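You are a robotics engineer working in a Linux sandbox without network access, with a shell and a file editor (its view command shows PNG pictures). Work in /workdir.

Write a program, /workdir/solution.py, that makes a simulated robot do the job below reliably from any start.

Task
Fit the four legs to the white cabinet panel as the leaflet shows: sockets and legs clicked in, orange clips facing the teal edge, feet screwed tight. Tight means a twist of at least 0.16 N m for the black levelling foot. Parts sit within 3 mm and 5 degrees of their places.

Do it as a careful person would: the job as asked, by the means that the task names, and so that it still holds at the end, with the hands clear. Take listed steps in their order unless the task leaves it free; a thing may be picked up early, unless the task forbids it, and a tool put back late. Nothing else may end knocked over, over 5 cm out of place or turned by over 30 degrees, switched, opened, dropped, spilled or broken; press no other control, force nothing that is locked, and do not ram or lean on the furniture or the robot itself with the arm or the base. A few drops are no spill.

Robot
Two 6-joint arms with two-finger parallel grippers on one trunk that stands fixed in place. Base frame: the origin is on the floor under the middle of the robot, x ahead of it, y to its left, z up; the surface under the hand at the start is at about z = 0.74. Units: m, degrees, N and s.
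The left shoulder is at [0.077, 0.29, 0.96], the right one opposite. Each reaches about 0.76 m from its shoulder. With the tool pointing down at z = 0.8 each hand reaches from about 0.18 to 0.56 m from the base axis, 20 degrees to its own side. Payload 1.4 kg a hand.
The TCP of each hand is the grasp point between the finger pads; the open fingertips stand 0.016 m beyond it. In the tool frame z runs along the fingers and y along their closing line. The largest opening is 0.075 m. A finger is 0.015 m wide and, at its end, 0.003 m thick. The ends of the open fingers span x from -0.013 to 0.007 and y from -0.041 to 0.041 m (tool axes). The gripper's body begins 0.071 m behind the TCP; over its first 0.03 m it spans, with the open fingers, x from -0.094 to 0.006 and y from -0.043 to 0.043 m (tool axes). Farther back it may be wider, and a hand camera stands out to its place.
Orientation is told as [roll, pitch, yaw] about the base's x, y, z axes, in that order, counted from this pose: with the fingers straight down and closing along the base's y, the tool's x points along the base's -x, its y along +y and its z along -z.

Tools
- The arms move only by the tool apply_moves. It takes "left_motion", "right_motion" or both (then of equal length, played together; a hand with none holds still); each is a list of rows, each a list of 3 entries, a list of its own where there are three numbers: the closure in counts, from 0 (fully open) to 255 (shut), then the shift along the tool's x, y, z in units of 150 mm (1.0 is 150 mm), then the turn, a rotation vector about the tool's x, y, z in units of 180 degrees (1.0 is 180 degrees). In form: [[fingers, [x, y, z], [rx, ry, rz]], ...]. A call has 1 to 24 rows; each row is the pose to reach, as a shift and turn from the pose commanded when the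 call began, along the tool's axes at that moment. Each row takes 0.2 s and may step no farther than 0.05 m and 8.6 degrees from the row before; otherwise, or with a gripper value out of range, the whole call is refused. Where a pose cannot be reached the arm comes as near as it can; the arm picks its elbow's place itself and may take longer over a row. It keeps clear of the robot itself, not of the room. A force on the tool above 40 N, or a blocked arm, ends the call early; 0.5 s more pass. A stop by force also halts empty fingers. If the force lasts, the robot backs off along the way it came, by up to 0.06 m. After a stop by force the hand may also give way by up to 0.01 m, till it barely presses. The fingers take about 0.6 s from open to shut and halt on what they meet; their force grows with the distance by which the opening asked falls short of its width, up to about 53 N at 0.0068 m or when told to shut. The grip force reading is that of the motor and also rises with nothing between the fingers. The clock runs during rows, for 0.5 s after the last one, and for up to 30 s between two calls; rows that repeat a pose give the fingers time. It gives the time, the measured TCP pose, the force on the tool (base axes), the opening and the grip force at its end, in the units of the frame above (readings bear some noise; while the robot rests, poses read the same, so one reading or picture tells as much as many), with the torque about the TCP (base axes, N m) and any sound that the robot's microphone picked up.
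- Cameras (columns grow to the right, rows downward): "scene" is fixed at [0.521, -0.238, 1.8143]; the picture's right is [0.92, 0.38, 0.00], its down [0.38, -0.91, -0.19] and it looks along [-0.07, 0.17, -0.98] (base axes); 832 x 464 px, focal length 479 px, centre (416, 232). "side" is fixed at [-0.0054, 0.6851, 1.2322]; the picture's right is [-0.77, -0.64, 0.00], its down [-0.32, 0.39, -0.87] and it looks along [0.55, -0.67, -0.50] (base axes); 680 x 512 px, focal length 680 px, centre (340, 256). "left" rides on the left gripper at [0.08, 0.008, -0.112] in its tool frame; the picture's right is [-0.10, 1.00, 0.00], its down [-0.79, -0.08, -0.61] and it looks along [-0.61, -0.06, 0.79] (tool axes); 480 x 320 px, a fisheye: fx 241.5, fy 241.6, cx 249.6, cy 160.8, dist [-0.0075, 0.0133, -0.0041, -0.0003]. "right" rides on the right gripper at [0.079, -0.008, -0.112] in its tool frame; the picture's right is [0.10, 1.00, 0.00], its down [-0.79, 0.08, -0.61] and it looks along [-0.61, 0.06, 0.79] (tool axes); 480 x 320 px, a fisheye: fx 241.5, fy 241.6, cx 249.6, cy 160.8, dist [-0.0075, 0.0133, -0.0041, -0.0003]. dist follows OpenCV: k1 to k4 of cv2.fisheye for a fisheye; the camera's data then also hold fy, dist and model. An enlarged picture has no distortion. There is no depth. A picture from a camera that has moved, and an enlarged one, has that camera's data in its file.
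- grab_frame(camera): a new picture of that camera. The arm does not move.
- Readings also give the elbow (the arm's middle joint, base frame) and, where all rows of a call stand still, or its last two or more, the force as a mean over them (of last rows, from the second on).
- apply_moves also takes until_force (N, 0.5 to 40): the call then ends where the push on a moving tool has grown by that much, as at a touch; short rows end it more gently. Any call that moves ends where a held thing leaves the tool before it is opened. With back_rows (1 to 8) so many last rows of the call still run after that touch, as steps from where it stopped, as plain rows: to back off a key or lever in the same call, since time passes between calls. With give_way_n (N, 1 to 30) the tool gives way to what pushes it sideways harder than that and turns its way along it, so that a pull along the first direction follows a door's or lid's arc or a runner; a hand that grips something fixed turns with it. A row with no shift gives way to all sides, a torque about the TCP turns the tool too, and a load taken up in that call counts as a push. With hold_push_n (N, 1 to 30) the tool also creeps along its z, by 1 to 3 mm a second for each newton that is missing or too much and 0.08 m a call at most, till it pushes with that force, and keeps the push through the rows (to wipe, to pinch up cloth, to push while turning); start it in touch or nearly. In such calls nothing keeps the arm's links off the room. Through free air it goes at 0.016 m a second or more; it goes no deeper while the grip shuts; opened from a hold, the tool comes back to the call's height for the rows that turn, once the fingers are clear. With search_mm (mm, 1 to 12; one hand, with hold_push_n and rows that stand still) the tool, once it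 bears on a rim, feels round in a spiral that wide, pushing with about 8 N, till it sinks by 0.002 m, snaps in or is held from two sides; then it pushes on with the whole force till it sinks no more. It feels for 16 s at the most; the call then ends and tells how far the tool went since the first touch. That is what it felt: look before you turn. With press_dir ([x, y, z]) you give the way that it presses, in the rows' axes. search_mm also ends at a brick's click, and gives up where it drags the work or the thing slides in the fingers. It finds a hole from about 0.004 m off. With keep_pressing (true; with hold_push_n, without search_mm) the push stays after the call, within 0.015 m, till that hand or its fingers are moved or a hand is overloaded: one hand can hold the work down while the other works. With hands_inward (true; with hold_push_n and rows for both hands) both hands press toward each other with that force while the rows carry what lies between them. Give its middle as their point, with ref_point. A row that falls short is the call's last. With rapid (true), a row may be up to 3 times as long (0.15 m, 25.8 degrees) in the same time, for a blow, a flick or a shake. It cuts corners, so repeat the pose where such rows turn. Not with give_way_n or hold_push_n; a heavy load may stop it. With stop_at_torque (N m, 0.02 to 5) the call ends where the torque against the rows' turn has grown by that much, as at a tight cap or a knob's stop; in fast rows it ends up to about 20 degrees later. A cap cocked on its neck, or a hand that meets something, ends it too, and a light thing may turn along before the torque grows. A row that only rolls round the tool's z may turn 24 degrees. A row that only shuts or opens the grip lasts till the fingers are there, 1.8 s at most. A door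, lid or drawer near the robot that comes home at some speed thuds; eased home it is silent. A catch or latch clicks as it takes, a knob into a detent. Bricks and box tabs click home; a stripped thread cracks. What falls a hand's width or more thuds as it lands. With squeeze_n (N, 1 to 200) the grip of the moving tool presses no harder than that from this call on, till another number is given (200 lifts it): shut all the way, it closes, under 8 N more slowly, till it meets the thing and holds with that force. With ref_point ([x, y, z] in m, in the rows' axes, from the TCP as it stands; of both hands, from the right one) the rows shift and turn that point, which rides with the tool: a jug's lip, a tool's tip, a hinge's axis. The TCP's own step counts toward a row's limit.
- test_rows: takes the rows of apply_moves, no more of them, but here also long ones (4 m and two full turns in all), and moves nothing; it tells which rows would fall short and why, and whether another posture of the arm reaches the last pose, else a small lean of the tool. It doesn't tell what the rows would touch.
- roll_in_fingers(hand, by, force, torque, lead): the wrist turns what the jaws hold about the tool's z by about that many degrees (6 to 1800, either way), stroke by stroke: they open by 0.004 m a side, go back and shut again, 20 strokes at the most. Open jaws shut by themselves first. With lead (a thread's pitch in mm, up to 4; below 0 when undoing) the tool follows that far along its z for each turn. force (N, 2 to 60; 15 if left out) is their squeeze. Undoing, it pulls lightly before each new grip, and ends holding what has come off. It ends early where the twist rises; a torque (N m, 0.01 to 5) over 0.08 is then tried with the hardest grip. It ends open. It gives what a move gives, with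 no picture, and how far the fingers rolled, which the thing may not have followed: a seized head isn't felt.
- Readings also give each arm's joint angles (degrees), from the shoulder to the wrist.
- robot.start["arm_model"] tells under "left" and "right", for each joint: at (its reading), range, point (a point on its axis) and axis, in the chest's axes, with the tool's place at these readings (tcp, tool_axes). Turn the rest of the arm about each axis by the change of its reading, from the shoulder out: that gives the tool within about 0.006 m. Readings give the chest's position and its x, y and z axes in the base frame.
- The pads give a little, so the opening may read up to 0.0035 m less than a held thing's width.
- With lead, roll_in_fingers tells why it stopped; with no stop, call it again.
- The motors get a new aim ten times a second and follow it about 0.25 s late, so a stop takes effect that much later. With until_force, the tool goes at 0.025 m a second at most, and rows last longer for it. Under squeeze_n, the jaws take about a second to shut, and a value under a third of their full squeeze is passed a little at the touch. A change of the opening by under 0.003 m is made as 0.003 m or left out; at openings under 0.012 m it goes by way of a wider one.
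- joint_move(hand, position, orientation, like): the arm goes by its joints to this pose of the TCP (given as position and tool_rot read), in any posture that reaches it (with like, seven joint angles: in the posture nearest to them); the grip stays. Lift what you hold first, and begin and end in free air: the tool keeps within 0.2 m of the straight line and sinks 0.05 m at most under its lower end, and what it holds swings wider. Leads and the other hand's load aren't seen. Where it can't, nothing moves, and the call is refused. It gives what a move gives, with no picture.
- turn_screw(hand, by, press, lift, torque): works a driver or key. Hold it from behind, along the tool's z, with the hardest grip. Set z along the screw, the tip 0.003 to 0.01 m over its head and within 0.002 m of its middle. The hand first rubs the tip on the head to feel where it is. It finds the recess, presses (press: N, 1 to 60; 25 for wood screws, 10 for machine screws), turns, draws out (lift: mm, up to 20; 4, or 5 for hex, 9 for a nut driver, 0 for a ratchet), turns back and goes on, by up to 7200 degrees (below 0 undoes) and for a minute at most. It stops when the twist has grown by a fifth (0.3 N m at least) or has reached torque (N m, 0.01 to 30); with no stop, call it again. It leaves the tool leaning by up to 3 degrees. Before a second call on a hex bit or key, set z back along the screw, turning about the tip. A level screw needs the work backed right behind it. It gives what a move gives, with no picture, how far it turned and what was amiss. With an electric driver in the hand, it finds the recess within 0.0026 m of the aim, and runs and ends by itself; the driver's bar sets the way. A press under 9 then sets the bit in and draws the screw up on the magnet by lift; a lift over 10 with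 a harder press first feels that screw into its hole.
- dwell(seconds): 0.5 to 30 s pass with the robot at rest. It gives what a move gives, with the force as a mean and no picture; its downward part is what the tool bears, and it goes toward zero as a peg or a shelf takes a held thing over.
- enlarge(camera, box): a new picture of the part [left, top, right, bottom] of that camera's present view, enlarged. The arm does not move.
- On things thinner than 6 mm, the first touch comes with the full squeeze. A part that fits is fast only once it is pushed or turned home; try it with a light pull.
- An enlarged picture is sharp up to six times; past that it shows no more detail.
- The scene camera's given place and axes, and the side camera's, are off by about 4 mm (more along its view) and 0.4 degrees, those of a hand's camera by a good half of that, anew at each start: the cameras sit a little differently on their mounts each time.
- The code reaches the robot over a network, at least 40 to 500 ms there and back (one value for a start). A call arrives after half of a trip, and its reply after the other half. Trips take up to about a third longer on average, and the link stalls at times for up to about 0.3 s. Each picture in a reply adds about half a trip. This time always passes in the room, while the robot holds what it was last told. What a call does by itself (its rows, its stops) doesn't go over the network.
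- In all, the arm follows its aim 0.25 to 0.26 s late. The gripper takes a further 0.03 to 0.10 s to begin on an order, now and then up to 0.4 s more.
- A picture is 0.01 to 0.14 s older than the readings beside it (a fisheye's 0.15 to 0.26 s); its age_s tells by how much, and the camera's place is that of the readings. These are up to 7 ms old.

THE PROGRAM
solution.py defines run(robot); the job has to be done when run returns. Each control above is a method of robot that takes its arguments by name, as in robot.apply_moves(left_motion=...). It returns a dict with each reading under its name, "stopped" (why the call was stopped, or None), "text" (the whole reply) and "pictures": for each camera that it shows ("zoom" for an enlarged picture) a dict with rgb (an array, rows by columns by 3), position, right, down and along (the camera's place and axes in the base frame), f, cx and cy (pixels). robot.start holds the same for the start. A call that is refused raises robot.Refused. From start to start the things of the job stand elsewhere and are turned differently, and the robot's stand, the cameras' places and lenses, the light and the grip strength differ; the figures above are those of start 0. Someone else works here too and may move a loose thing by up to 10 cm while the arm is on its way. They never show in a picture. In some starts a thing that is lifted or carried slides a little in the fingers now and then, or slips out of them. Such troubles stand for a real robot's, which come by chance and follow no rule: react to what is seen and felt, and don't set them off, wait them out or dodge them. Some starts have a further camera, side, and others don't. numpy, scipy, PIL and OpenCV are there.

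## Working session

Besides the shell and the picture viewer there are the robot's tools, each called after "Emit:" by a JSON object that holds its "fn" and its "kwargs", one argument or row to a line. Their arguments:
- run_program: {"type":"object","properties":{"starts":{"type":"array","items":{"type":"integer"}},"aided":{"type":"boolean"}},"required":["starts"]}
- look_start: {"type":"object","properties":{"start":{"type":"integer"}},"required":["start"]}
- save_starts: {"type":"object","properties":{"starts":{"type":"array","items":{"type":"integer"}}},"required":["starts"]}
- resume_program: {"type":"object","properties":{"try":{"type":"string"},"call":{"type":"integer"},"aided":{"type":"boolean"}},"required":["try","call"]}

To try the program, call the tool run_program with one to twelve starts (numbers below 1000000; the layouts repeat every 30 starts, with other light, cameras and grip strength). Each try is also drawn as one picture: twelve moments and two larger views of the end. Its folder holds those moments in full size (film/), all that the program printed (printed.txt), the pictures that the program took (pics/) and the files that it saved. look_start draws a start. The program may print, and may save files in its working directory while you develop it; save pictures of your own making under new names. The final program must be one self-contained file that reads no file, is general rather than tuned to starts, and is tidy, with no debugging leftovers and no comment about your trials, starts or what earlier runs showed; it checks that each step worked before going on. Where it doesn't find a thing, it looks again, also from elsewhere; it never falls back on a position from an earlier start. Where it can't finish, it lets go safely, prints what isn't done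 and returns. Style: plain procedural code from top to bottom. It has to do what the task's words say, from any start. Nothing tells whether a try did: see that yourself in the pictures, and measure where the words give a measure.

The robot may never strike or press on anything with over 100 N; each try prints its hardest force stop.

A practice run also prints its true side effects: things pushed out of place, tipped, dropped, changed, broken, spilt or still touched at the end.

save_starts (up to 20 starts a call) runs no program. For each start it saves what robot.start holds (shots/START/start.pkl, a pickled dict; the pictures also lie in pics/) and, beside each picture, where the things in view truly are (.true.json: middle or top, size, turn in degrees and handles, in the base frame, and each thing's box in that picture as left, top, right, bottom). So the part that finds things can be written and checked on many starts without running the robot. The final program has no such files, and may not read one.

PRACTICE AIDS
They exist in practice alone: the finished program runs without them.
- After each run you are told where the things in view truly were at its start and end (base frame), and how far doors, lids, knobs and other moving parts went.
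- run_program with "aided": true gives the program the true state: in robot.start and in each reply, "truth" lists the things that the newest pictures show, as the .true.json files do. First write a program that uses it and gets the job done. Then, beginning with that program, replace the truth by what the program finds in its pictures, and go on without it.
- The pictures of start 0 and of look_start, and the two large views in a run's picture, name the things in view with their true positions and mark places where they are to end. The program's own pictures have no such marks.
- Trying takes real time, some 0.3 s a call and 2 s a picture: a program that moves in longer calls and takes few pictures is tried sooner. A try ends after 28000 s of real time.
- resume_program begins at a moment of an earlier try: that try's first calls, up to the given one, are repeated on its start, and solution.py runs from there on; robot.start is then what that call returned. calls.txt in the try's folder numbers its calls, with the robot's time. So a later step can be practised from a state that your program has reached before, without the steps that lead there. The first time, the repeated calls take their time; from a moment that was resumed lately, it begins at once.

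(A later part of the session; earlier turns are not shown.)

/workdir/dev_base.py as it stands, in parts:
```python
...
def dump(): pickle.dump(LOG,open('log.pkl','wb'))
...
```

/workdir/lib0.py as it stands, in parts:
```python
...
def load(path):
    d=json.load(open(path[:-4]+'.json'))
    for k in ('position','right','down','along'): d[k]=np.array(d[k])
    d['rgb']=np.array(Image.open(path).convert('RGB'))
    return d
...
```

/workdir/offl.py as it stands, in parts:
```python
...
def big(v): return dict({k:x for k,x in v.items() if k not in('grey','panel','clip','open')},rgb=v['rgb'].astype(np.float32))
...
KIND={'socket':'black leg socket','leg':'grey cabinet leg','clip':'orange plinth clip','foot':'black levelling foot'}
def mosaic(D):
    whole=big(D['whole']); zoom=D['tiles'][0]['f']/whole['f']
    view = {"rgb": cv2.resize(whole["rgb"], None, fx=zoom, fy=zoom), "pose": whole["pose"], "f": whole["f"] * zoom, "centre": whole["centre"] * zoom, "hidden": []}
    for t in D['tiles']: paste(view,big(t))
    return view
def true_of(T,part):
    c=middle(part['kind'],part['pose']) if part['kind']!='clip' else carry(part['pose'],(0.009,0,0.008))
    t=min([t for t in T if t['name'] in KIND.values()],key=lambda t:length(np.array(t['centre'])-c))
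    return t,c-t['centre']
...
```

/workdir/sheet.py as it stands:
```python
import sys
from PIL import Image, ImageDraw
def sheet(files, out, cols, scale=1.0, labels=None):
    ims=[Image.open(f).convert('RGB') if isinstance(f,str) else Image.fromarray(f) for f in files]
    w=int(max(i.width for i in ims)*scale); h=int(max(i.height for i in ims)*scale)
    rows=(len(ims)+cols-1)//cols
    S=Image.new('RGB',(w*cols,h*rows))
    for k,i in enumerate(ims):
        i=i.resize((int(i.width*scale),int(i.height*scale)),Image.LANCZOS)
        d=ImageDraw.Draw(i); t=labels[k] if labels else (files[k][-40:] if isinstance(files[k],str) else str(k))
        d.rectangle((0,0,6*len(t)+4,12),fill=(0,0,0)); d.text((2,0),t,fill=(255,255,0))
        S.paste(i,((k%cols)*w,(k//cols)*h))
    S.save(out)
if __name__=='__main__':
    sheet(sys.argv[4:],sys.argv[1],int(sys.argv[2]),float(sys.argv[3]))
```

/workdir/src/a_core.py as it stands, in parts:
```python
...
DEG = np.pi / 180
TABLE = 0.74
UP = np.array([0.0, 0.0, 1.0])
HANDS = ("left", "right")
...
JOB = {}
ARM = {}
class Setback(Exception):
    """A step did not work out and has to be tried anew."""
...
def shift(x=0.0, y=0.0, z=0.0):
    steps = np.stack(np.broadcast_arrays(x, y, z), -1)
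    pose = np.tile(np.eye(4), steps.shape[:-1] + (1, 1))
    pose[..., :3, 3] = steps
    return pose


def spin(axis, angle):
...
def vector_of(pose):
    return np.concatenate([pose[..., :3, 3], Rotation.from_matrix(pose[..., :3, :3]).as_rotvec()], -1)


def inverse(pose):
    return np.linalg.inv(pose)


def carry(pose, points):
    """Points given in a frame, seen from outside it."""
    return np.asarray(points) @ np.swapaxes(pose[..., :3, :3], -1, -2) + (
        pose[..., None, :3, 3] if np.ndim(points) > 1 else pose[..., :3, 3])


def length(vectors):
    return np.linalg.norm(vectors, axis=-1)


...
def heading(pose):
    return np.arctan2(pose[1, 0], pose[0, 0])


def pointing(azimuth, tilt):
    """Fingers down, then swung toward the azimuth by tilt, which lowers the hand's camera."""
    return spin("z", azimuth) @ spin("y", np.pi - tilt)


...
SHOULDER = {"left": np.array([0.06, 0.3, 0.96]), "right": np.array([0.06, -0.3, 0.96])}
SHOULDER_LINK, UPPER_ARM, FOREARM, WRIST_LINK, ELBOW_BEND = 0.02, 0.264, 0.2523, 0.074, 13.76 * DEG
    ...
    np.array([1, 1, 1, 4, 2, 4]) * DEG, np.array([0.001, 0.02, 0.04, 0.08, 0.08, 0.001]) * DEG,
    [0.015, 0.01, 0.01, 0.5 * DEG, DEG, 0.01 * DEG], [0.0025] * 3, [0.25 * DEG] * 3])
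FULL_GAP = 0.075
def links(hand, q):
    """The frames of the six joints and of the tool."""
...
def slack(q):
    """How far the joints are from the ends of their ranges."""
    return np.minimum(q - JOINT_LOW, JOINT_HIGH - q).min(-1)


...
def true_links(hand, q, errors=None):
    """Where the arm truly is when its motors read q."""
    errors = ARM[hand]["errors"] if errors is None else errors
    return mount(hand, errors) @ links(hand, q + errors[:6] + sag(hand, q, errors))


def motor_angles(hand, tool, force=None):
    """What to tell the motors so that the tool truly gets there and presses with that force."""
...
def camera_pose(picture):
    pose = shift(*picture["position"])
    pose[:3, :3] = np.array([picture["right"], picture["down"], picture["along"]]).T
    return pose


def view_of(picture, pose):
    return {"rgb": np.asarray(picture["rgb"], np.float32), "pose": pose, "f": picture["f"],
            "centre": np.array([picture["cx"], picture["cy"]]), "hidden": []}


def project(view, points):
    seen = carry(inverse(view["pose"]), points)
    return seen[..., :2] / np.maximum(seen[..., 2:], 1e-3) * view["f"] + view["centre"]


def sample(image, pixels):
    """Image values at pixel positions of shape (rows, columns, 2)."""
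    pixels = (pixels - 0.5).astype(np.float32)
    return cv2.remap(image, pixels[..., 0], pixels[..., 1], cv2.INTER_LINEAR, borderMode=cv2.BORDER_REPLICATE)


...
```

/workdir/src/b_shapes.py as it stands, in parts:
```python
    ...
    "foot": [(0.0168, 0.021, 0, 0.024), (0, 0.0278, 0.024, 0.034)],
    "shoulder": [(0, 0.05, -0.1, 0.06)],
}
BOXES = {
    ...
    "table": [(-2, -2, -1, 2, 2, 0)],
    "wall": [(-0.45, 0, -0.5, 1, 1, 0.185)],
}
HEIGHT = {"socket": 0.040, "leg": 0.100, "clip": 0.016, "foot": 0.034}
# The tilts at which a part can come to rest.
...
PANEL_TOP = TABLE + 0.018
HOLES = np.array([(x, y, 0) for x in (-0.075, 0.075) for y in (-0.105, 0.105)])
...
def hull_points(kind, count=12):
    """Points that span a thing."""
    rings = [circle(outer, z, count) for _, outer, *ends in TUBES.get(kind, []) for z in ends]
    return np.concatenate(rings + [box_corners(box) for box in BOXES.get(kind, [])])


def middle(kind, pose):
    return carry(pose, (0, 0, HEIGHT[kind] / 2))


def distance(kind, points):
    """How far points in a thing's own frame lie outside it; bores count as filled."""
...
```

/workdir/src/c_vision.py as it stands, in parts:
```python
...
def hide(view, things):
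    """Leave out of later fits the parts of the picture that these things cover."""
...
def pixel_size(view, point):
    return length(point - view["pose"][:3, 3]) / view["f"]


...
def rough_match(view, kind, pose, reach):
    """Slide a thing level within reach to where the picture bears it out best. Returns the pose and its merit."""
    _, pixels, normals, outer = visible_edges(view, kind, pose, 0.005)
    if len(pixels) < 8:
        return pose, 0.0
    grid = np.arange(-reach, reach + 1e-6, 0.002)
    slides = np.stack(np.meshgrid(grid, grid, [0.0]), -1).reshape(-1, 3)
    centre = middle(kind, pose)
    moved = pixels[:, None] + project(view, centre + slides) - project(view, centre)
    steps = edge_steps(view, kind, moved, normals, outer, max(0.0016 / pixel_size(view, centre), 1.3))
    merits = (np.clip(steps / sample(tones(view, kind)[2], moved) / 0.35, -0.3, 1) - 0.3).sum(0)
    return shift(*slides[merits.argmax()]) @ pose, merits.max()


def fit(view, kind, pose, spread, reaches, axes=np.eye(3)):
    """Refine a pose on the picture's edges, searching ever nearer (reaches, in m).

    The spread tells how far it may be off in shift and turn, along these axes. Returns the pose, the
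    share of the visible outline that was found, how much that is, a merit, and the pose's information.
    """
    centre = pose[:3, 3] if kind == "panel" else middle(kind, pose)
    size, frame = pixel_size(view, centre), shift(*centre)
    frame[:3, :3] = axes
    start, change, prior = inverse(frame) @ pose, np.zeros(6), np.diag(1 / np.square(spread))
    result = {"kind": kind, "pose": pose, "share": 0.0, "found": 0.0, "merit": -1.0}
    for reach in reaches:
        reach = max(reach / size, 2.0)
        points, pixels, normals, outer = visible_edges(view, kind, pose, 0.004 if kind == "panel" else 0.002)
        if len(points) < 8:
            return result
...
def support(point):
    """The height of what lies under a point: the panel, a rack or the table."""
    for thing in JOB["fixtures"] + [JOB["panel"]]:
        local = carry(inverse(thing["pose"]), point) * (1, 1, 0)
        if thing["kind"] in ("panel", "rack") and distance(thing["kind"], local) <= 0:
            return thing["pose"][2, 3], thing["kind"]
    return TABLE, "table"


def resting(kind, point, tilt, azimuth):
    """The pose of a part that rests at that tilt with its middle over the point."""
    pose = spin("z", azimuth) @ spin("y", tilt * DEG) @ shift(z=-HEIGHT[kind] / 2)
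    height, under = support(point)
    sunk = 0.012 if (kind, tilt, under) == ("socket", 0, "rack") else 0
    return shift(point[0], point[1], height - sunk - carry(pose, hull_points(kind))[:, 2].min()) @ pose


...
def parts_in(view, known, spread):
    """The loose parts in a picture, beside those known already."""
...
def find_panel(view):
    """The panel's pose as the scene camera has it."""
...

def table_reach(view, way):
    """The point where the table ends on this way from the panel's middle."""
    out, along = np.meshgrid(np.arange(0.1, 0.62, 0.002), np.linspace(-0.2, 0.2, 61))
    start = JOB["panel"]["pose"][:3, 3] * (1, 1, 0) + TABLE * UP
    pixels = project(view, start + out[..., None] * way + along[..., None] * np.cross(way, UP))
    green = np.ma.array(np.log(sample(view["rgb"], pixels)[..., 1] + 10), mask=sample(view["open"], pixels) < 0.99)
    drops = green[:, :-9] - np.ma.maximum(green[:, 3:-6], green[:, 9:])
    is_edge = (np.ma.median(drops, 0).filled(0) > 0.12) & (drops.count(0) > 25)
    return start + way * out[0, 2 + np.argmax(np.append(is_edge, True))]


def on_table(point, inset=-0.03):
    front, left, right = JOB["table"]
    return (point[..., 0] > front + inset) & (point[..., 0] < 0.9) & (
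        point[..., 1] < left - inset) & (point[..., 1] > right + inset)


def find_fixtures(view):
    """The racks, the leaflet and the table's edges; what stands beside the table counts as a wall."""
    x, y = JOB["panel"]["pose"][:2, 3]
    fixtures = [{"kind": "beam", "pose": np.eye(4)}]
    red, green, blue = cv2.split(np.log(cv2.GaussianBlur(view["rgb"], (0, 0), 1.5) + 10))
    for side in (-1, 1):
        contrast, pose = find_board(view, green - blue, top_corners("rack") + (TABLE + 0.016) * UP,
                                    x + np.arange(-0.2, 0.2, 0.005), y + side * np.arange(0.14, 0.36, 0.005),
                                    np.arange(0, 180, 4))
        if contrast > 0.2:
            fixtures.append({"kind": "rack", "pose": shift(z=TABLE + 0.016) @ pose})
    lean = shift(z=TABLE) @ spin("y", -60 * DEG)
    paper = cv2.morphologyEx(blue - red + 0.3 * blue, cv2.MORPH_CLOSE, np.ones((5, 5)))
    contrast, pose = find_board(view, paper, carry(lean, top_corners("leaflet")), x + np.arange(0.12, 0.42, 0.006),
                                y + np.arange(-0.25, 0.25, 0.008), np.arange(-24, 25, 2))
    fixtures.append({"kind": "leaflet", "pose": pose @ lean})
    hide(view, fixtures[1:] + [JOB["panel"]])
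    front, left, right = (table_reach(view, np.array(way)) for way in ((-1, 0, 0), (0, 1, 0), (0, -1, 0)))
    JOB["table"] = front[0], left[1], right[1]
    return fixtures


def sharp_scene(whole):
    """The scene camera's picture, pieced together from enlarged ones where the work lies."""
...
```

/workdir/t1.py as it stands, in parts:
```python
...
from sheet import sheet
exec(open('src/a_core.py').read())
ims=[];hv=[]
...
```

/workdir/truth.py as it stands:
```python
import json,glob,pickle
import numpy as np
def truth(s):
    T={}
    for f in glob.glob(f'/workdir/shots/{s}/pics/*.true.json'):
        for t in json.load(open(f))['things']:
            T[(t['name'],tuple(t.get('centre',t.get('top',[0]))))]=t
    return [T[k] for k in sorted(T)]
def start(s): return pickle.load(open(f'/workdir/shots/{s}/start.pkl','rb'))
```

View /workdir/v/a.png

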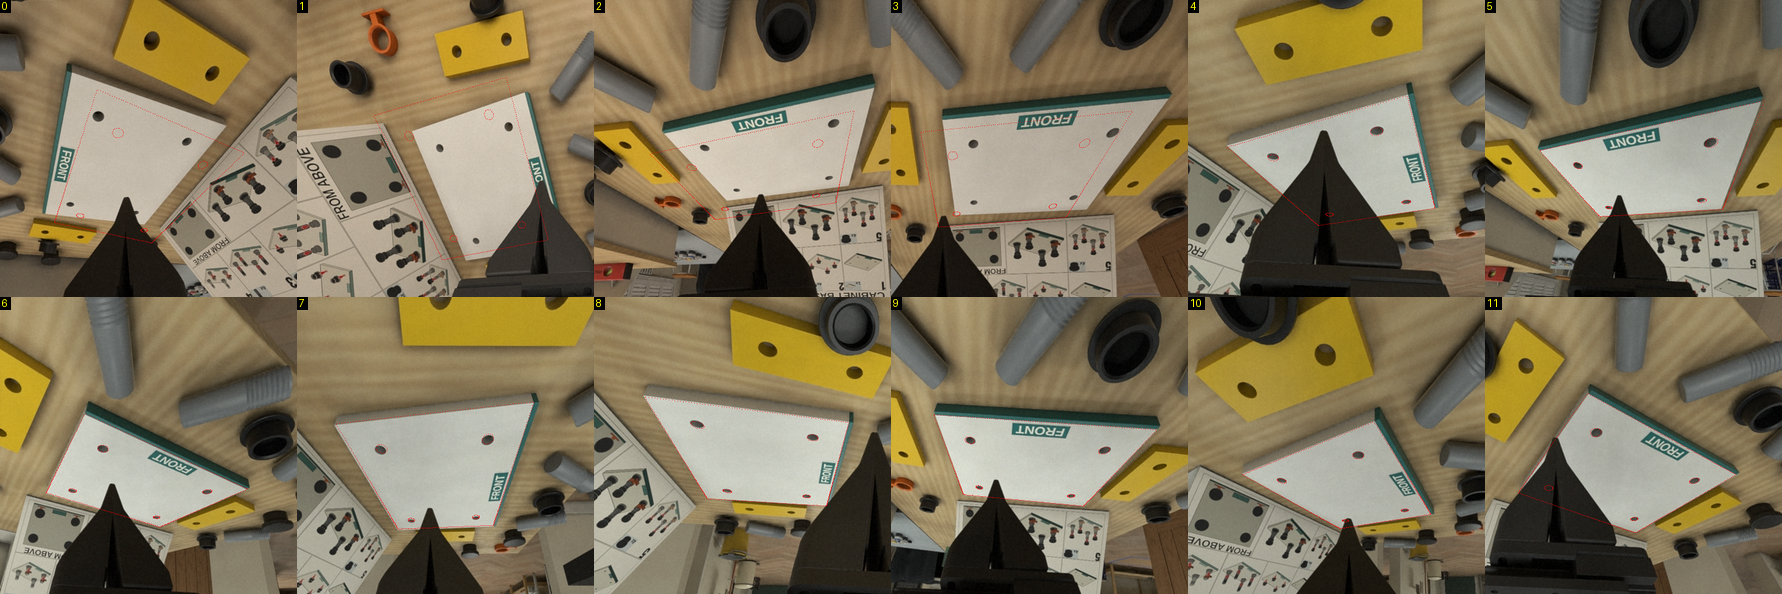

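```bash
cd /workdir; python - <<'E'
s=open('src/c_vision.py').read()
s=s.replace('''    grid = np.arange(-reach, reach + 1e-6, 0.002)
''','''    step = max(0.002, reach / 17)
    grid = np.arange(-reach, reach + 1e-6, step)
''').replace("max(0.0016 / pixel_size(view, centre), 1.3)","max(0.8 * step / pixel_size(view, centre), 1.3)")
s=s.replace('''    centre = pose[:3, 3] if kind == "panel" else middle(kind, pose)
''','''    centre = middle(kind, pose)
''')
s=s.replace('''    fixtures = [{"kind": "beam", "pose": np.eye(4)}]
''','''    fixtures = []
''').replace("hide(view, fixtures[1:] + [JOB","hide(view, fixtures + [JOB").replace('''    JOB["table"] = front[0], left[1], right[1]
    return fixtures
''','''    JOB["table"] = front[0], left[1], right[1]
    places = [("table", TABLE * UP), ("cabinet", right * (0, 1, 1)), ("beam", 0 * UP), ("mast", 0 * UP)]
    places += [("shoulder", SHOULDER[hand]) for hand in HANDS]
    return fixtures + [{"kind": kind, "pose": shift(*place)} for kind, place in places]
''').replace('''"""The racks, the leaflet and the table's edges; what stands beside the table counts as a wall."""''','''"""The racks, the leaflet, the table, the cabinet along its right edge, and the robot's own trunk."""''')
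open('src/c_vision.py','w').write(s)
s=open('src/b_shapes.py').read()
s=s.replace('''    "wall": [(-0.45, 0, -0.5, 1, 1, 0.185)],''','''    "cabinet": [(0.1, -1, -0.5, 1.2, -0.015, 0.185)],''')
s=s.replace('''    "shoulder": [(0, 0.05, -0.1, 0.06)],''','''    "shoulder": [(0, 0.05, -0.1, 0.06)],
    "mast": [(0, 0.06, 0.8, 1.8)],''')
s=s.replace('''"foot": 0.034}''','''"foot": 0.034, "panel": 0}''')
open('src/b_shapes.py','w').write(s)
s=open('src/a_core.py').read()
s=s.replace("[0.0025] * 3, [0.25 * DEG] * 3])","[0.002, 0.002, 0.004], [0.25 * DEG] * 3])")
open('src/a_core.py','w').write(s)
E
cat > src/d_plan.py <<'E'


# ---------------------------------------------------------------- keeping clear

# Balls that stand for a part in the hand: x, y, z, radius.
PART_BALLS = {
    "socket": [(0, 0, 0.02, 0.028)],
    "leg": [(0, 0, z, 0.018) for z in (0.012, 0.037, 0.063, 0.088)],
    "clip": [(0, 0, 0.008, 0.023), (0.036, -0.015, 0.008, 0.012), (0.036, 0.015, 0.008, 0.012)],
    "foot": [(0, 0, 0.02, 0.028)],
}
# Balls along the arm: the link, then x, y, z, radius.
ARM_BALLS = np.array([(2, 0, 0, 0.1, 0.045), (2, 0, 0, 0.18, 0.042), (3, 0, 0, 0, 0.042), (4, 0, 0, 0, 0.04),
                      (4, -0.036, 0, 0, 0.032), (5, 0, 0, 0.04, 0.035)])


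def hand_balls(gap):
    """Balls that fill the gripper, its camera last: x, y, z in the tool frame, radius, and the room it should have."""
    balls = []
    for count, z in enumerate((0.0145, 0.006, -0.006, -0.02, -0.036, -0.05), 2):
        radius = np.interp(z, (-0.055, 0.016), (0.011, 0.0015))
        front = np.interp(z, (-0.052, 0.016), (-0.094, -0.007))
        balls += [(x, side * (gap / 2 + radius), z, radius, 0.0042 - 0.08 * z)
                  for x in np.linspace(front + 1.4 * radius, 0.006 - radius, count) for side in (-1, 1)]
    balls += [(x, y, -0.077, 0.016, 0.009) for x in (-0.08, -0.056, -0.032, -0.008) for y in (-0.029, 0, 0.029)]
    balls += [(x, y, -0.1, 0.016, 0.011) for x in (-0.08, -0.044, -0.008) for y in (-0.029, 0.029)]
    balls += [(x, 0, -0.125, 0.014, 0.012) for x in (0.01, 0.033, 0.056)]
    return np.array(balls + [(0.086, y, -0.117, 0.02, 0.012) for y in (-0.008, 0.008)])


def obstacles(without=None):
    return [thing for thing in JOB["fixtures"] + JOB["loose"] + JOB["fitted"] + [JOB["panel"]] if thing is not without]


def distance_to(things, points):
    """How far each point is from the nearest of the things, up to 0.1 m."""
    flat = points.reshape(-1, 3)
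    nearest = np.full(len(flat), 0.1)
    for thing in things:
        hull = carry(thing["pose"], hull_points(thing["kind"]))
        near = np.arange(len(flat))
        for axis in (2, 1, 0):
            values = flat[near, axis]
            near = near[(values > hull[:, axis].min() - 0.07) & (values < hull[:, axis].max() + 0.07)]
        if len(near):
            nearest[near] = np.minimum(nearest[near], distance(thing["kind"], carry(inverse(thing["pose"]), flat[near])))
    return nearest.reshape(points.shape[:-1])


def clearances(hand, q, balls, things):
    """For each row of motor angles, the room round each of these balls and of the arm's, and what it should be."""
    frames = true_links(hand, q)
    points = [carry(frames[:, 6], balls[:, :3])] + [carry(frames[:, int(ball[0])], ball[1:4])[:, None]
                                                    for ball in ARM_BALLS]
    room = distance_to(things, np.concatenate(points, 1))
    for link, size in ((1, UPPER_ARM), (2, FOREARM)):
        local = carry(inverse(frames[:, link]), points[0])
        local[..., 2] -= np.clip(local[..., 2], 0, size)
        room[:, :len(balls)] = np.minimum(room[:, :len(balls)], length(local) - 0.042)
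    return room - np.append(balls[:, 3], ARM_BALLS[:, 4]), np.append(balls[:, 4], [0.012] * len(ARM_BALLS))


def rate(hand, tools, gap, things, lifts=(0.0,), costs=0.0):
    """Add to the costs of tool poses for tight places and joints, there and straight above; inf rules one out."""
    flat = tools.reshape(-1, 4, 4)
    worst = np.where(np.isfinite(costs) & (tools[..., 2, 2] < 0.2), 0, np.inf).ravel()
    for lift in lifts:
        alive = np.flatnonzero(np.isfinite(worst))
        q = motor_angles(hand, shift(z=lift) @ flat[alive])
        worst[alive[slack(q) < DEG]] = np.inf
        alive, q = alive[slack(q) >= DEG], q[slack(q) >= DEG]
        room, wanted = clearances(hand, q, hand_balls(gap), things)
        ease = (room / wanted).min(1)
        cost = 6 * np.maximum(1.3 - ease, 0) ** 2 + 2 * np.maximum(1 - slack(q) / (12 * DEG), 0) ** 2
        worst[alive] = np.maximum(worst[alive], np.where(ease > 0.35, cost, np.inf))
    return costs + worst.reshape(tools.shape[:-2])


def route(hand, start, goal, gap, held, margin=0.025):
    """Waypoints from start to goal (motor angles) that keep the margin from all things, or None."""
    balls, things = hand_balls(gap), obstacles()
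    if held:
        extra = np.array(PART_BALLS[held["kind"]])
        balls = np.vstack([balls, np.c_[carry(held["grip"], extra[:, :3]), extra[:, 3], extra[:, 3]]])
    ends = np.array([start, goal])
    at_ends = clearances(hand, ends, balls, things)[0].min(1)

    def is_clear(q):
        moved = vector_of((inverse(links(hand, ends)[:, None, 6]) @ links(hand, q)[:, 6]).reshape(-1, 4, 4))
        away = (length(moved[:, :3]) + 0.1 * length(moved[:, 3:])).reshape(2, -1)
        need = np.minimum((at_ends[:, None] - 0.002 + 0.15 * away).min(0), margin)
        return clearances(hand, q, balls, things)[0].min(1) > need

    known = {}

    def is_open(first, second):
        key = first.tobytes() + second.tobytes()
        if key not in known:
            known[key] = is_clear(np.linspace(first, second, int(np.abs(second - first).max() / 0.04) + 4)[1:-1]).all()
        return known[key]

    if is_open(start, goal):
        return [goal]
    vias = [start + share * (goal - start) - (0, back, fold, 0, 0, 0) for share in (0, 0.15, 0.5, 0.85, 1)
            for back in (0.12, 0.25, 0.45, 0.7) for fold in (-0.25, 0, 0.15)]
    vias = np.vstack([vias, ends.repeat(40, 0) + JOB["chance"].normal((0, -0.2, 0, 0, 0, 0), 0.2, (80, 6))])
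    vias = vias[slack(vias) > 0]
    vias = vias[is_clear(vias)]
    weights = np.array([1, 1, 1, 0.5, 0.4, 0.25])
    lengths = length((vias - start) * weights)[:, None] + length((vias[:, None] - vias) * weights) + length(
        (vias - goal) * weights) - 0.15 * np.eye(len(vias))
    for first, second in zip(*np.unravel_index(np.argsort(lengths, axis=None), lengths.shape)):
        way = [start, vias[first], vias[second], goal]
        if all(is_open(way[k], way[k + 1]) for k in (0, 2, 1)):
            return way[1:]
        if len(known) > 400:
            break
    return None


# ---------------------------------------------------------------- choosing grips

WIDTH = {"socket": 0.044, "leg": 0.032, "clip": 0.044, "foot": 0.0556}
OPENING = {"socket": 0.060, "leg": 0.046, "clip": 0.060, "foot": 0.072}
# Heights of a part's lower end over the panel: where it meets its hole or leg, and where it then comes to rest.
RIM = {"socket": 0.0, "leg": 0.028, "clip": 0.105, "foot": 0.105}
SEAT = {"socket": -0.012, "leg": 0.005, "clip": 0.028, "foot": 0.096}
HOVER = 0.045


def grips(kind):
    """Tool poses in a part's frame, by the turn about its axis and the tilt from it, and what each costs."""
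    most = 142.5 if kind == "leg" else 90
    azimuth, tilt = np.meshgrid(np.arange(0, 360, 10) * DEG, np.arange(-most, most + 1, 7.5) * DEG, indexing="ij")
    tip = 0.008 * np.cos(tilt) + 0.007 * np.abs(np.sin(tilt))
    height, back = {"socket": (0.0195 + tip, 0.008), "clip": (0.0035 + tip, 0.008), "foot": (0.029, 0.004),
                    "leg": (np.where(np.abs(tilt) < 85 * DEG, 0.078, 0.05), 0.007)}[kind]
    tools = shift(z=height) @ pointing(azimuth, tilt) @ shift(z=-back)
    balls = hand_balls(WIDTH[kind] + 0.005)
    fits = (distance(kind, carry(tools, balls[:, :3])) - balls[:, 3]).min(-1) > 0.0015
    return tools, np.where(fits, 0.0 if kind == "leg" else 0.6 * tilt**2, np.inf)


def seat(kind, hole):
    return JOB["panel"]["pose"] @ shift(*HOLES[hole]) @ shift(z=SEAT[kind])


def way_up(kind):
    """Heights over a part's seat through which it is lowered."""
    top = RIM[kind] - SEAT[kind] + 0.03
    return np.linspace(0, top, int(top / 0.025) + 2)


def strain(hand, tools, force):
    """The cost of pressing down with that force, by how far the soft joints have to be wound up."""
    wound = motor_angles(hand, tools, -force * UP)
    cost = (np.abs(wound - motor_angles(hand, tools)).max(-1) / (13 * DEG)) ** 4
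    return np.where(slack(wound) > -2 * DEG, np.minimum(cost, 8), 8)


def placing_costs(hand, kind, hole, tools, costs=0.0):
    """The costs of putting a part in at this hole, for tool poses given in its frame."""
    tools = seat(kind, hole) @ tools
    costs = rate(hand, tools, OPENING[kind], obstacles(), way_up(kind), costs)
    return costs + (strain(hand, tools, 24) if kind == "socket" else tools[..., 0, 2] ** 2 + tools[..., 1, 2] ** 2)


def picking_costs(hand, part, moved=None):
    """The costs of all grips on a part; a part that is to be moved is no longer where it lies now."""
    tools, costs = grips(part["kind"])
    tools = part["pose"] @ tools
    costs = np.where(tools[..., 2, 2] < -0.4, costs, np.inf)
    return rate(hand, tools, OPENING[part["kind"]], obstacles(moved or part) + [part], (0, 0.02, HOVER), costs)


def turned_freely(kind, costs):
    """A round part may be put down with any turn about its axis."""
    return costs if kind == "clip" else costs.min(0)


def free_spots(kind, tilts, without=None):
    """Poses in which a part could be put down for a new grip, the roomiest near the arms first."""
    points = np.stack(np.meshgrid(np.arange(0.26, 0.62, 0.02), np.arange(-0.5, 0.5, 0.02), TABLE + 0.02), -1)
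    points = points.reshape(-1, 3)[on_table(points.reshape(-1, 3), 0.07)]
    on_panel = np.abs(carry(inverse(JOB["panel"]["pose"]), points)[:, :2] / (0.06, 0.09)).max(1) < 1
    things = [thing for thing in obstacles(without) if thing["kind"] not in ("table", "panel")]
    room = np.where(on_panel, distance_to(things, points + 0.02 * UP), distance_to(things + [JOB["panel"]], points))
    merits = np.where(room > (0.058 if kind == "leg" else 0.046), np.minimum(room, 0.07), -np.inf)
    merits -= 0.05 * length(points[:, :2] - (0.38, 0)) + JOB["chance"].uniform(0, 0.005, len(points))
    spots = []
    while np.isfinite(merits.max()) and len(spots) < 7:
        spots.append(points[merits.argmax()])
        merits[length(points - spots[-1]) < 0.075] = -np.inf
    return [resting(kind, spot, tilt, azimuth * DEG) for spot in spots for tilt in tilts
            for azimuth in (range(0, 360, 45) if tilt or kind == "clip" else [0])]


def best_of(costs):
    """The least of the costs, with a little chance in it so that a second try goes another way, and its index."""
    costs = costs + JOB["chance"].uniform(0, 0.02 + 0.3 * JOB["setbacks"], costs.shape)
    return costs.min(), np.unravel_index(costs.argmin(), costs.shape)


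def choose(kind, hole):
    """Which hand takes which part with which grip, and where it puts it down for a new grip if it has to."""
    tools, costs = grips(kind)
    placing = {hand: turned_freely(kind, placing_costs(hand, kind, hole, tools, costs * 0)) for hand in HANDS}
    picks = [(hand, part, picking_costs(hand, part) + length(part["pose"][:2, 3] - seat(kind, hole)[:2, 3])
              + 4 * sum(length(middle(kind, part["pose"]) - point) < 0.02 for point in JOB["misses"]))
             for part in JOB["loose"] if part["kind"] == kind for hand in HANDS]
    plans = [(*best_of(picking + placing[hand]), hand, part, None) for hand, part, picking in picks]
    if min(plan[0] for plan in plans) > 9:
        for pose in free_spots(kind, (90,) if kind == "leg" else (0,)):
            there = {hand: picking_costs(hand, {"kind": kind, "pose": pose}) for hand in HANDS}
            onward = min(40, *((there[hand] + placing[hand]).min() for hand in HANDS))
            plans += [(*best_of(picking + turned_freely(kind, there[hand]) + onward + 4), hand, part, pose)
                      for hand, part, picking in picks]
    cost, index, hand, part, spot = min(plans, key=lambda plan: plan[0])
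    JOB['cost'] = cost; JOB['index']=index
    if np.isinf(cost):
        raise Setback(f"no grip on a {kind} is within reach")
    return hand, part, tools[index], spot
E
cat > mk_layouts.py <<'E'
from offl import *
from truth import truth,start
import warnings
L={}
for s in range(30):
    p=start(s)['pictures']['scene']; v=view_of(p,camera_pose(p)); T=truth(s)
    t=[t for t in T if 'panel' in t['name']][0]
    pose=shift(*t['centre'][:2],PANEL_TOP)@spin('z',(t['yaw']-90)*DEG)@shift(-0.003); JOB['panel']={'kind':'panel','pose':pose}
    try: pf=find_panel(v); off=pf['pose'][:3,3]-pose[:3,3]; ok=round(pf['share'],2)
    except Setback: off=np.zeros(3); ok='FAIL'
    v['pose']=shift(*-off)@v['pose']; JOB['fixtures']=F=find_fixtures(v); hide(v,[])
    loose=[]
    for t in T:
        for kind,name in KIND.items():
            if t['name']!=name: continue
            c=np.array(t['centre'])
            if kind=='clip': P=shift(*c)@spin('z',(t['yaw']-90)*DEG)@shift(-0.009,0,-0.008)
            else:
                P=shift(*c)@spin('z',t['yaw']*DEG)@spin('y',t['tilt']*DEG)@shift(z=-HEIGHT[kind]/2)
            loose.append({'kind':kind,'pose':P,'t':t})
    L[s]=dict(panel=JOB['panel'],fixtures=F,table=JOB['table'],loose=loose)
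    lf=[f for f in F if f['kind']=='leaflet'][0]['pose']
    print(s,ok,off.round(3),np.round(JOB['table'],3),round(JOB['table'][1]-JOB['table'][2],3),sum(f['kind']=='rack' for f in F),(lf[:2,3]-pose[:2,3]).round(2),round(heading(lf)/DEG))
pickle.dump(L,open('v/layouts.pkl','wb'))
# yaw convention of tilted things
for f in sorted(glob.glob('runs/019*/data.pkl'))[:3]:
    D=pickle.load(open(f,'rb')); v=big(D['whole']); p=find_panel(v); JOB['panel']=p; JOB['fixtures']=F=find_fixtures(v); m=mosaic(D)
    for part in parts_in(m,[t for t in F if t['kind'] in('leaflet',)],(0.005,0.005,0.0015,0.06,0.06,0.2)):
        t,e=true_of(D['truth'],part)
        if t['tilt']>5: print(part['kind'],t['yaw'],t['tilt'],round(np.arctan2(part['pose'][1,2],part['pose'][0,2])/DEG),end=' | ')
E
python mk_layouts.py
```

```text
0 FAIL [0. 0. 0.] [ 0.149  0.364 -0.43 ] 0.794 2 [ 0.23 -0.03] 4
1 1.0 [0.001 0.002 0.001] [ 0.283  0.468 -0.326] 0.794 2 [0.21 0.01] 14
2 FAIL [0. 0. 0.] [ 0.185  0.371 -0.421] 0.792 2 [ 0.2 -0. ] 0
3 0.85 [ 0.001  0.004 -0.005] [ 0.233  0.419 -0.375] 0.794 2 [ 0.23 -0.02] 16
4 FAIL [0. 0. 0.] [ 0.234  0.418 -0.198] 0.616 2 [0.19 0.05] -2
5 0.94 [-0.004  0.002 -0.002] [ 0.33   0.316 -0.478] 0.794 2 [ 0.18 -0.02] 8
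6 FAIL [0. 0. 0.] [-0.201  0.416 -0.378] 0.794 2 [ 0.23 -0.03] -10
7 0.72 [ 0.003 -0.002  0.   ] [-0.251  0.164 -0.636] 0.8 2 [0.24 0.05] -4
8 1.0 [-0.006  0.001 -0.001] [ 0.333  0.316 -0.476] 0.792 2 [0.23 0.06] -6
9 1.0 [0.006 0.002 0.013] [ 0.283  0.465 -0.327] 0.792 2 [0.23 0.01] 2
10 0.77 [ 0.009  0.005 -0.004] [ 0.148  0.369 -0.425] 0.794 1 [0.24 0.07] 8
11 0.9 [0.001 0.003 0.004] [ 0.233  0.366 -0.426] 0.792 1 [ 0.2 -0. ] 0
12 0.72 [-0.006 -0.002 -0.004] [ 0.233  0.367 -0.427] 0.794 2 [0.26 0.04] 4
13 0.78 [-0.004 -0.009  0.   ] [ 0.282  0.267 -0.527] 0.794 2 [0.2  0.03] 2
14 0.79 [ 0.006 -0.007  0.   ] [ 0.282  0.417 -0.375] 0.792 2 [ 0.23 -0.01] 4
15 1.0 [ 0.005 -0.004 -0.004] [ 0.233  0.366 -0.426] 0.792 2 [ 0.23 -0.11] 4
16 0.74 [-0.004  0.003 -0.004] [ 0.282  0.469 -0.327] 0.796 2 [ 0.19 -0.01] 2
17 0.79 [-0.001 -0.002 -0.001] [ 0.233  0.657 -0.375] 1.032 2 [ 0.23 -0.06] 6
18 FAIL [0. 0. 0.] [ 0.289  0.466 -0.33 ] 0.796 2 [ 0.25 -0.03] 0
19 0.72 [-0.004 -0.009 -0.003] [-0.211  0.365 -0.427] 0.792 2 [0.23 0.08] 6
20 0.83 [0.    0.001 0.008] [ 0.233  0.636 -0.376] 1.012 2 [0.23 0.02] 6
21 0.81 [-0.003  0.003 -0.004] [ 0.144  0.366 -0.428] 0.794 2 [0.2  0.02] 0
22 0.88 [0.002 0.004 0.002] [ 0.284  0.367 -0.425] 0.792 2 [0.18 0.05] 0
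23 1.0 [-0.007 -0.006  0.006] [ 0.282  0.466 -0.328] 0.794 2 [0.17 0.04] 6
24 FAIL [0. 0. 0.] [ 0.278  0.477 -0.313] 0.79 2 [ 0.2  -0.01] -14
25 1.0 [-0.009 -0.009 -0.001] [ 0.233  0.417 -0.203] 0.62 2 [ 0.23 -0.07] -2
26 0.8 [-0.006 -0.002 -0.002] [ 0.283  0.468 -0.326] 0.794 2 [0.23 0.01] -8
27 0.76 [ 0.001  0.    -0.002] [ 0.184  0.532 -0.426] 0.958 2 [ 0.24 -0.  ] 2
28 0.77 [-0.01   0.002 -0.001] [ 0.282  0.469 -0.327] 0.796 2 [0.21 0.01] -10
29 0.62 [-0.001  0.004  0.002] [ 0.233  0.637 -0.377] 1.014 2 [ 0.21 -0.03] -4
socket 88.0 29 -175 | leg 40.0 90 130 | leg 46.0 90 -45 | leg 80.0 90 171 | leg 106.0 90 17 | leg 133.0 90 -138 | leg -122.0 90 -32 | leg -155.0 90 115 | leg -11.0 90 78 | leg -112.0 90 -112 | leg -133.0 90 138 | leg -21.0 90 69 | leg 145.0 90 -124 | 
```

```bash
cd /workdir; python - <<'E'
s=open('src/c_vision.py').read()
a=s.index('def table_reach'); b=s.index('def on_table')
s=s[:a]+'''def find_table(view):
    """The x of the table's front edge and the y of its left and right edges; it is darker beyond them."""
    x, y = JOB["panel"]["pose"][:2, 3]
    xs, ys = np.arange(x + 0.2, 0.12, -0.002), np.arange(y - 0.6, y + 0.6, 0.002)
    pixels = project(view, np.stack(np.meshgrid(xs, ys, TABLE, indexing="ij"), -1)[:, :, 0])
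    green = np.ma.array(np.log(sample(view["rgb"], pixels)[..., 1] + 10), mask=sample(view["open"], pixels) < 0.99)

    def drops(image):
        steps = image[:, :-9] - np.ma.maximum(image[:, 3:-6], image[:, 9:])
        return np.pad(np.clip(np.ma.median(steps, 0).filled(0), 0, 0.3) * (steps.count(0) > 40), (1, 8))

    span = round(TABLE_WIDTH / 0.002)
    right = np.argmax(drops(green[:200])[span:] + drops(green[:200, ::-1])[::-1][:-span])
    front = np.argmax(np.append(drops(green[:, right:right + span].T)[:-1] > 0.12, True))
    return xs[front], ys[right + span], ys[right]


'''+s[b:]
a=s.index('    front, left, right = (table_reach'); b=s.index('    places += [("shoulder"')
s=s[:a]+'''    JOB["table"] = find_table(view)
    places = [("table", TABLE * UP), ("cabinet", (0, JOB["table"][2], TABLE)), ("beam", 0 * UP), ("mast", 0 * UP)]
'''+s[b:]
open('src/c_vision.py','w').write(s)
s=open('src/a_core.py').read()
s=s.replace("TABLE = 0.74\n","TABLE, TABLE_WIDTH = 0.74, 0.794\n")
open('src/a_core.py','w').write(s)
s=open('mk_layouts.py').read()
s=s[:s.index('# yaw convention')].replace("spin('z',t['yaw']*DEG)@spin('y'","spin('z',(t['yaw']+rng.choice([-90,90]))*DEG)@spin('y'").replace("L={}","L={}; rng=np.random.default_rng(1)").replace("    print(s,ok,off.round(3),np.round(JOB['table'],3),round(JOB['table'][1]-JOB['table'][2],3),sum(f['kind']=='rack' for f in F),(lf[:2,3]-pose[:2,3]).round(2),round(heading(lf)/DEG))","    print(s,np.round(JOB['table'],3),end=' ')")
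open('mk_layouts.py','w').write(s)
E
python mk_layouts.py
cat > plansim.py <<'E'
from offl import *
L=pickle.load(open('v/layouts.pkl','rb'))
for s in map(int,sys.argv[1:]):
    JOB.update(L[s],fitted=[],misses=[],setbacks=0,chance=np.random.default_rng(0))
    for h in HANDS: ARM[h]={'errors':np.zeros(24)}
    out=[]; t0=time.time()
    for kind in ('socket','leg','clip','foot'):
        holes=[2,3] if kind=='clip' else range(4)
        holes=sorted(holes,key=lambda k:-min(length(seat(kind,k)[:2,3]-SHOULDER[h][:2]) for h in HANDS))
        for hole in holes:
            txt=kind[0]+':'
            for n in range(3):
                try: hand,part,grip,spot=choose(kind,hole)
                except Setback as e:
                    txt+='FAIL'+str([np.round(middle(kind,p['pose'])[:2],2).tolist() for p in JOB['loose'] if p['kind']==kind]); JOB['fitted'].append({'kind':kind,'pose':seat(kind,hole)}); break
                txt+=f"{hand[0]}{JOB['cost']:.1f}@{np.arctan2(-grip[0,2]*grip[0,0]-grip[1,2]*grip[1,0]+0,1)*0+np.arctan2(grip[2,0]*-1,-grip[2,2])/DEG:.0f}"
                if spot is None:
                    JOB['loose']=[p for p in JOB['loose'] if p is not part]; JOB['fitted'].append({'kind':kind,'pose':seat(kind,hole)}); break
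                part['pose']=spot; txt+='>'
            out.append(txt)
    print(s,' '.join(out),round(time.time()-t0),flush=True)
E
(python plansim.py $(seq 0 14) > v/p1.txt &  python plansim.py $(seq 15 29) > v/p2.txt; wait); echo; cat v/p1.txt v/p2.txt
```

```text
0 [ 0.237  0.364 -0.43 ] 1 [ 0.285  0.466 -0.328] 2 [ 0.185  0.371 -0.423] 3 [ 0.233  0.419 -0.375] 4 [ 0.236  0.418 -0.376] 5 [ 0.334  0.316 -0.478] 6 [ 0.121  0.416 -0.378] 7 [ 0.161  0.366 -0.428] 8 [ 0.335  0.318 -0.476] 9 [ 0.285  0.465 -0.329] 10 [ 0.184  0.367 -0.427] 11 [ 0.235  0.366 -0.428] 12 [ 0.235  0.367 -0.427] 13 [ 0.284  0.267 -0.527] 14 [ 0.284  0.417 -0.377] 15 [ 0.233  0.364 -0.43 ] 16 [ 0.284  0.469 -0.325] 17 [ 0.235  0.417 -0.377] 18 [ 0.291  0.464 -0.33 ] 19 [ 0.121  0.365 -0.429] 20 [ 0.235  0.416 -0.378] 21 [ 0.146  0.366 -0.428] 22 [ 0.286  0.367 -0.427] 23 [ 0.284  0.466 -0.328] 24 [ 0.28   0.481 -0.313] 25 [ 0.235  0.417 -0.377] 26 [ 0.285  0.468 -0.326] 27 [ 0.15   0.368 -0.426] 28 [ 0.284  0.467 -0.327] 29 [ 0.235  0.417 -0.377] 
0 s:lnan@-90 s:lnan@-90 s:lnan@-90 s:lnan@-90 l:l1.1@60 l:r1.0@-60 l:r1.4@68 l:r6.2@-75 c:lnan@-90 c:lnan@-90 f:l0.5@-22 f:r0.4@15 f:l0.1@0 f:r0.1@0 3
1 s:lnan@-90 s:lnan@-90 s:lnan@-90 s:lnan@-90 l:r1.1@-67 l:l4.7@98>l0.5@-38 l:r4.8@120>l0.6@-45 l:l6.2@-90>l0.7@-45 c:lnan@-90 c:lnan@-90 f:r0.8@38 f:l0.5@23 f:r0.3@-7 f:l0.2@0 10
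2 s:lnan@-90 s:lnan@-90 s:lnan@-90 s:lnan@-90 l:l2.0@82 l:r4.8@-52 l:r6.4@75 l:FAIL[[0.24, 0.32]] c:lnan@-90 c:lnan@-90 f:l0.5@-15 f:r0.3@-7 f:l0.2@0 f:r0.3@-15 6
3 s:lnan@-90 s:lnan@-90 s:lnan@-90 s:lnan@-90 l:r0.8@-45 l:l0.8@-45 l:l1.1@-52 l:r4.8@82 c:lnan@-90 c:lnan@-90 f:r0.7@23 f:l0.5@23 f:l0.6@-22 f:r1.2@-38 3
4 s:lnan@-90 s:lnan@-90 s:lnan@-90 s:lnan@-90 l:r1.3@75 l:l0.9@-60 l:r2.3@82 l:r4.9@120>l0.6@-45 c:lnan@-90 c:lnan@-90 f:r0.7@30 f:l0.5@23 f:r0.3@-7 f:l0.2@0 6
5 s:lnan@-90 s:lnan@-90 s:lnan@-90 s:lnan@-90 l:r1.3@60 l:r5.3@113>r1.3@68 l:l1.9@82 l:l6.4@-90>l1.1@60 c:lnan@-90 c:lnan@-90 f:r1.5@52 f:r1.1@38 f:l0.5@23 f:FAIL[[0.78, -0.38]] 9
6 s:lnan@-90 s:lnan@-90 s:lnan@-90 s:lnan@-90 l:l0.9@-52 l:l0.9@-52 l:l0.9@-60 l:l5.0@113>r0.8@-52 c:lnan@-90 c:lnan@-90 f:r0.3@-7 f:l0.4@-7 f:r0.3@-7 f:l0.2@-15 8
7 s:lnan@-90 s:lnan@-90 s:lnan@-90 s:lnan@-90 l:l1.2@60 l:r1.0@-67 l:FAIL[[0.18, 0.1], [0.2, -0.36]] l:FAIL[[0.18, 0.1], [0.2, -0.36]] c:lnan@-90 c:lnan@-90 f:l0.2@0 f:r0.3@0 f:l0.2@-7 f:r0.4@-22 13
8 s:lnan@-90 s:lnan@-90 s:lnan@-90 s:lnan@-90 l:l5.1@-90>l0.9@60 l:FAIL[[0.67, -0.43], [0.71, -0.3], [0.73, 0.0]] l:FAIL[[0.67, -0.43], [0.71, -0.3], [0.73, 0.0]] l:FAIL[[0.67, -0.43], [0.71, -0.3], [0.73, 0.0]] c:lnan@-90 c:lnan@-90 f:l1.2@45 f:r0.9@38 f:l0.4@-15 f:r0.2@0 19
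9 s:lnan@-90 s:lnan@-90 s:lnan@-90 s:lnan@-90 l:r6.1@-75 l:r6.9@75 l:r6.2@135>l0.6@-45 l:FAIL[[0.75, 0.39]] c:lnan@-90 c:lnan@-90 f:r0.9@38 f:l0.7@30 f:r0.3@15 f:l0.2@0 10
10 s:lnan@-90 s:lnan@-90 s:lnan@-90 s:lnan@-90 l:l1.2@75 l:r1.2@75 l:l3.8@75 l:r4.9@135>l0.6@-45 c:lnan@-90 c:lnan@-90 f:l0.3@-7 f:r0.3@0 f:l0.2@0 f:r2.1@-15 8
11 s:lnan@-90 s:lnan@-90 s:lnan@-90 s:lnan@-90 l:l0.9@60 l:r0.9@-52 l:l1.2@-67 l:r1.0@60 c:lnan@-90 c:lnan@-90 f:l0.5@23 f:r0.4@15 f:l0.2@0 f:l1.1@38 3
12 s:lnan@-90 s:lnan@-90 s:lnan@-90 s:lnan@-90 l:l1.4@75 l:r4.8@-52 l:r4.9@-67 l:FAIL[[0.28, -0.4]] c:lnan@-90 c:lnan@-90 f:l0.3@15 f:r0.2@-7 f:l0.2@0 f:r0.4@-15 7
13 s:lnan@-90 s:lnan@-90 s:lnan@-90 s:lnan@-90 l:l2.6@75 l:r1.0@-60 l:l1.1@68 l:r4.1@-45 c:lnan@-90 c:lnan@-90 f:r1.2@45 f:r0.6@30 f:r0.4@15 f:r1.1@38 3
14 s:lnan@-90 s:lnan@-90 s:lnan@-90 s:lnan@-90 l:l1.1@68 l:l4.7@90>l0.5@-38 l:r1.0@-52 l:l4.9@-113>l0.9@-52 c:lnan@-90 c:lnan@-90 f:r0.9@38 f:l0.6@30 f:r0.3@0 f:l0.2@0 10
15 s:lnan@-90 s:lnan@-90 s:lnan@-90 s:lnan@-90 l:r1.5@68 l:l6.8@75 l:r4.7@90>l0.5@-38 l:l6.0@-90>r0.5@-38 c:lnan@-90 c:lnan@-90 f:l0.5@23 f:r0.4@15 f:l0.2@0 f:l0.8@30 8
16 s:lnan@-90 s:lnan@-90 s:lnan@-90 s:lnan@-90 l:r1.3@-45 l:l0.9@-45 l:r1.0@-52 l:r8.2@-45>l0.6@-38 c:lnan@-90 c:lnan@-90 f:r0.9@38 f:l0.7@30 f:r0.3@-7 f:l0.2@0 5
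17 s:lnan@-90 s:lnan@-90 s:lnan@-90 s:lnan@-90 l:r1.3@-67 l:l6.4@75 l:FAIL[[0.26, 0.34], [0.46, -0.35]] l:FAIL[[0.26, 0.34], [0.46, -0.35]] c:lnan@-90 c:lnan@-90 f:r0.9@38 f:l0.5@23 f:r0.2@0 f:l0.1@0 11
18 s:lnan@-90 s:lnan@-90 s:lnan@-90 s:lnan@-90 l:l1.1@60 l:l4.7@-90>l0.5@-38 l:r7.2@90>l0.5@-38 l:FAIL[[0.66, 0.29]] c:lnan@-90 c:lnan@-90 f:r0.9@38 f:l0.5@23 f:r0.2@-7 f:l0.2@0 13
19 s:lnan@-90 s:lnan@-90 s:lnan@-90 s:lnan@-90 l:l0.8@-52 l:l1.3@60 l:l4.0@-45 l:r4.2@-75 c:lnan@-90 c:lnan@-90 f:l0.4@15 f:r0.2@0 f:l0.3@0 f:r0.2@0 4
20 s:lnan@-90 s:lnan@-90 s:lnan@-90 s:lnan@-90 l:r0.4@-22 l:l0.8@-52 l:l1.2@-52 l:r4.9@-90>l0.7@-45 c:lnan@-90 c:lnan@-90 f:r0.5@23 f:l0.6@-22 f:r0.2@0 f:r0.9@30 7
21 s:lnan@-90 s:lnan@-90 s:lnan@-90 s:lnan@-90 l:l1.3@75 l:r1.1@-60 l:l4.8@-105>r0.6@-45 l:FAIL[[0.2, -0.38]] c:lnan@-90 c:lnan@-90 f:l0.5@23 f:r0.5@23 f:l0.2@0 f:r0.2@0 13
22 s:lnan@-90 s:lnan@-90 s:lnan@-90 s:lnan@-90 l:l1.3@75 l:r1.6@75 l:r3.7@82 l:r4.9@120>r0.8@-52 c:lnan@-90 c:lnan@-90 f:l0.9@38 f:r1.0@38 f:l0.4@-7 f:r1.2@45 8
23 s:lnan@-90 s:lnan@-90 s:lnan@-90 s:lnan@-90 l:r1.3@75 l:l1.2@-60 l:l1.9@82 l:l4.8@113>l0.7@-45 c:lnan@-90 c:lnan@-90 f:r1.2@45 f:l0.7@30 f:r0.4@15 f:l0.2@0 7
24 s:lnan@-90 s:lnan@-90 s:lnan@-90 s:lnan@-90 l:l1.2@60 l:l1.1@-45 l:r0.9@-52 l:l6.0@-90>l0.7@-45 c:lnan@-90 c:lnan@-90 f:r1.2@45 f:l0.7@30 f:l0.6@23 f:r2.7@45 7
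25 s:lnan@-90 s:lnan@-90 s:lnan@-90 s:lnan@-90 l:l1.0@-52 l:r4.8@-52 l:l4.8@120>r0.5@-38 l:FAIL[[0.29, -0.36]] c:lnan@-90 c:lnan@-90 f:l0.5@23 f:r0.5@23 f:r0.3@0 f:l1.0@38 9
26 s:lnan@-90 s:lnan@-90 s:lnan@-90 s:lnan@-90 l:r0.9@-45 l:l4.9@-52 l:FAIL[[0.65, -0.19], [0.72, 0.38]] l:FAIL[[0.65, -0.19], [0.72, 0.38]] c:lnan@-90 c:lnan@-90 f:r0.9@38 f:l0.5@23 f:r0.3@-7 f:l0.3@0 9
27 s:lnan@-90 s:lnan@-90 s:lnan@-90 s:lnan@-90 l:l0.7@-45 l:l1.2@60 l:r2.4@-67 l:r4.6@128>l0.5@-38 c:lnan@-90 c:lnan@-90 f:r0.7@30 f:r0.4@-15 f:l0.3@0 f:r0.7@-30 8
28 s:lnan@-90 s:lnan@-90 s:lnan@-90 s:lnan@-90 l:r1.1@-67 l:l0.7@-45 l:l0.8@-52 l:r1.3@68 c:lnan@-90 c:lnan@-90 f:r0.9@38 f:l0.6@30 f:l0.7@23 f:r1.7@52 3
29 s:lnan@-90 s:lnan@-90 s:lnan@-90 s:lnan@-90 l:r0.8@-45 l:l0.7@-45 l:l1.0@-60 l:l4.7@120>r0.6@-45 c:lnan@-90 c:lnan@-90 f:r0.3@-15 f:l0.3@-7 f:l0.4@-7 f:r1.9@52 8<string>:207: RuntimeWarning: invalid value encountered in multiply
<string>:207: RuntimeWarning: invalid value encountered in multiply
```

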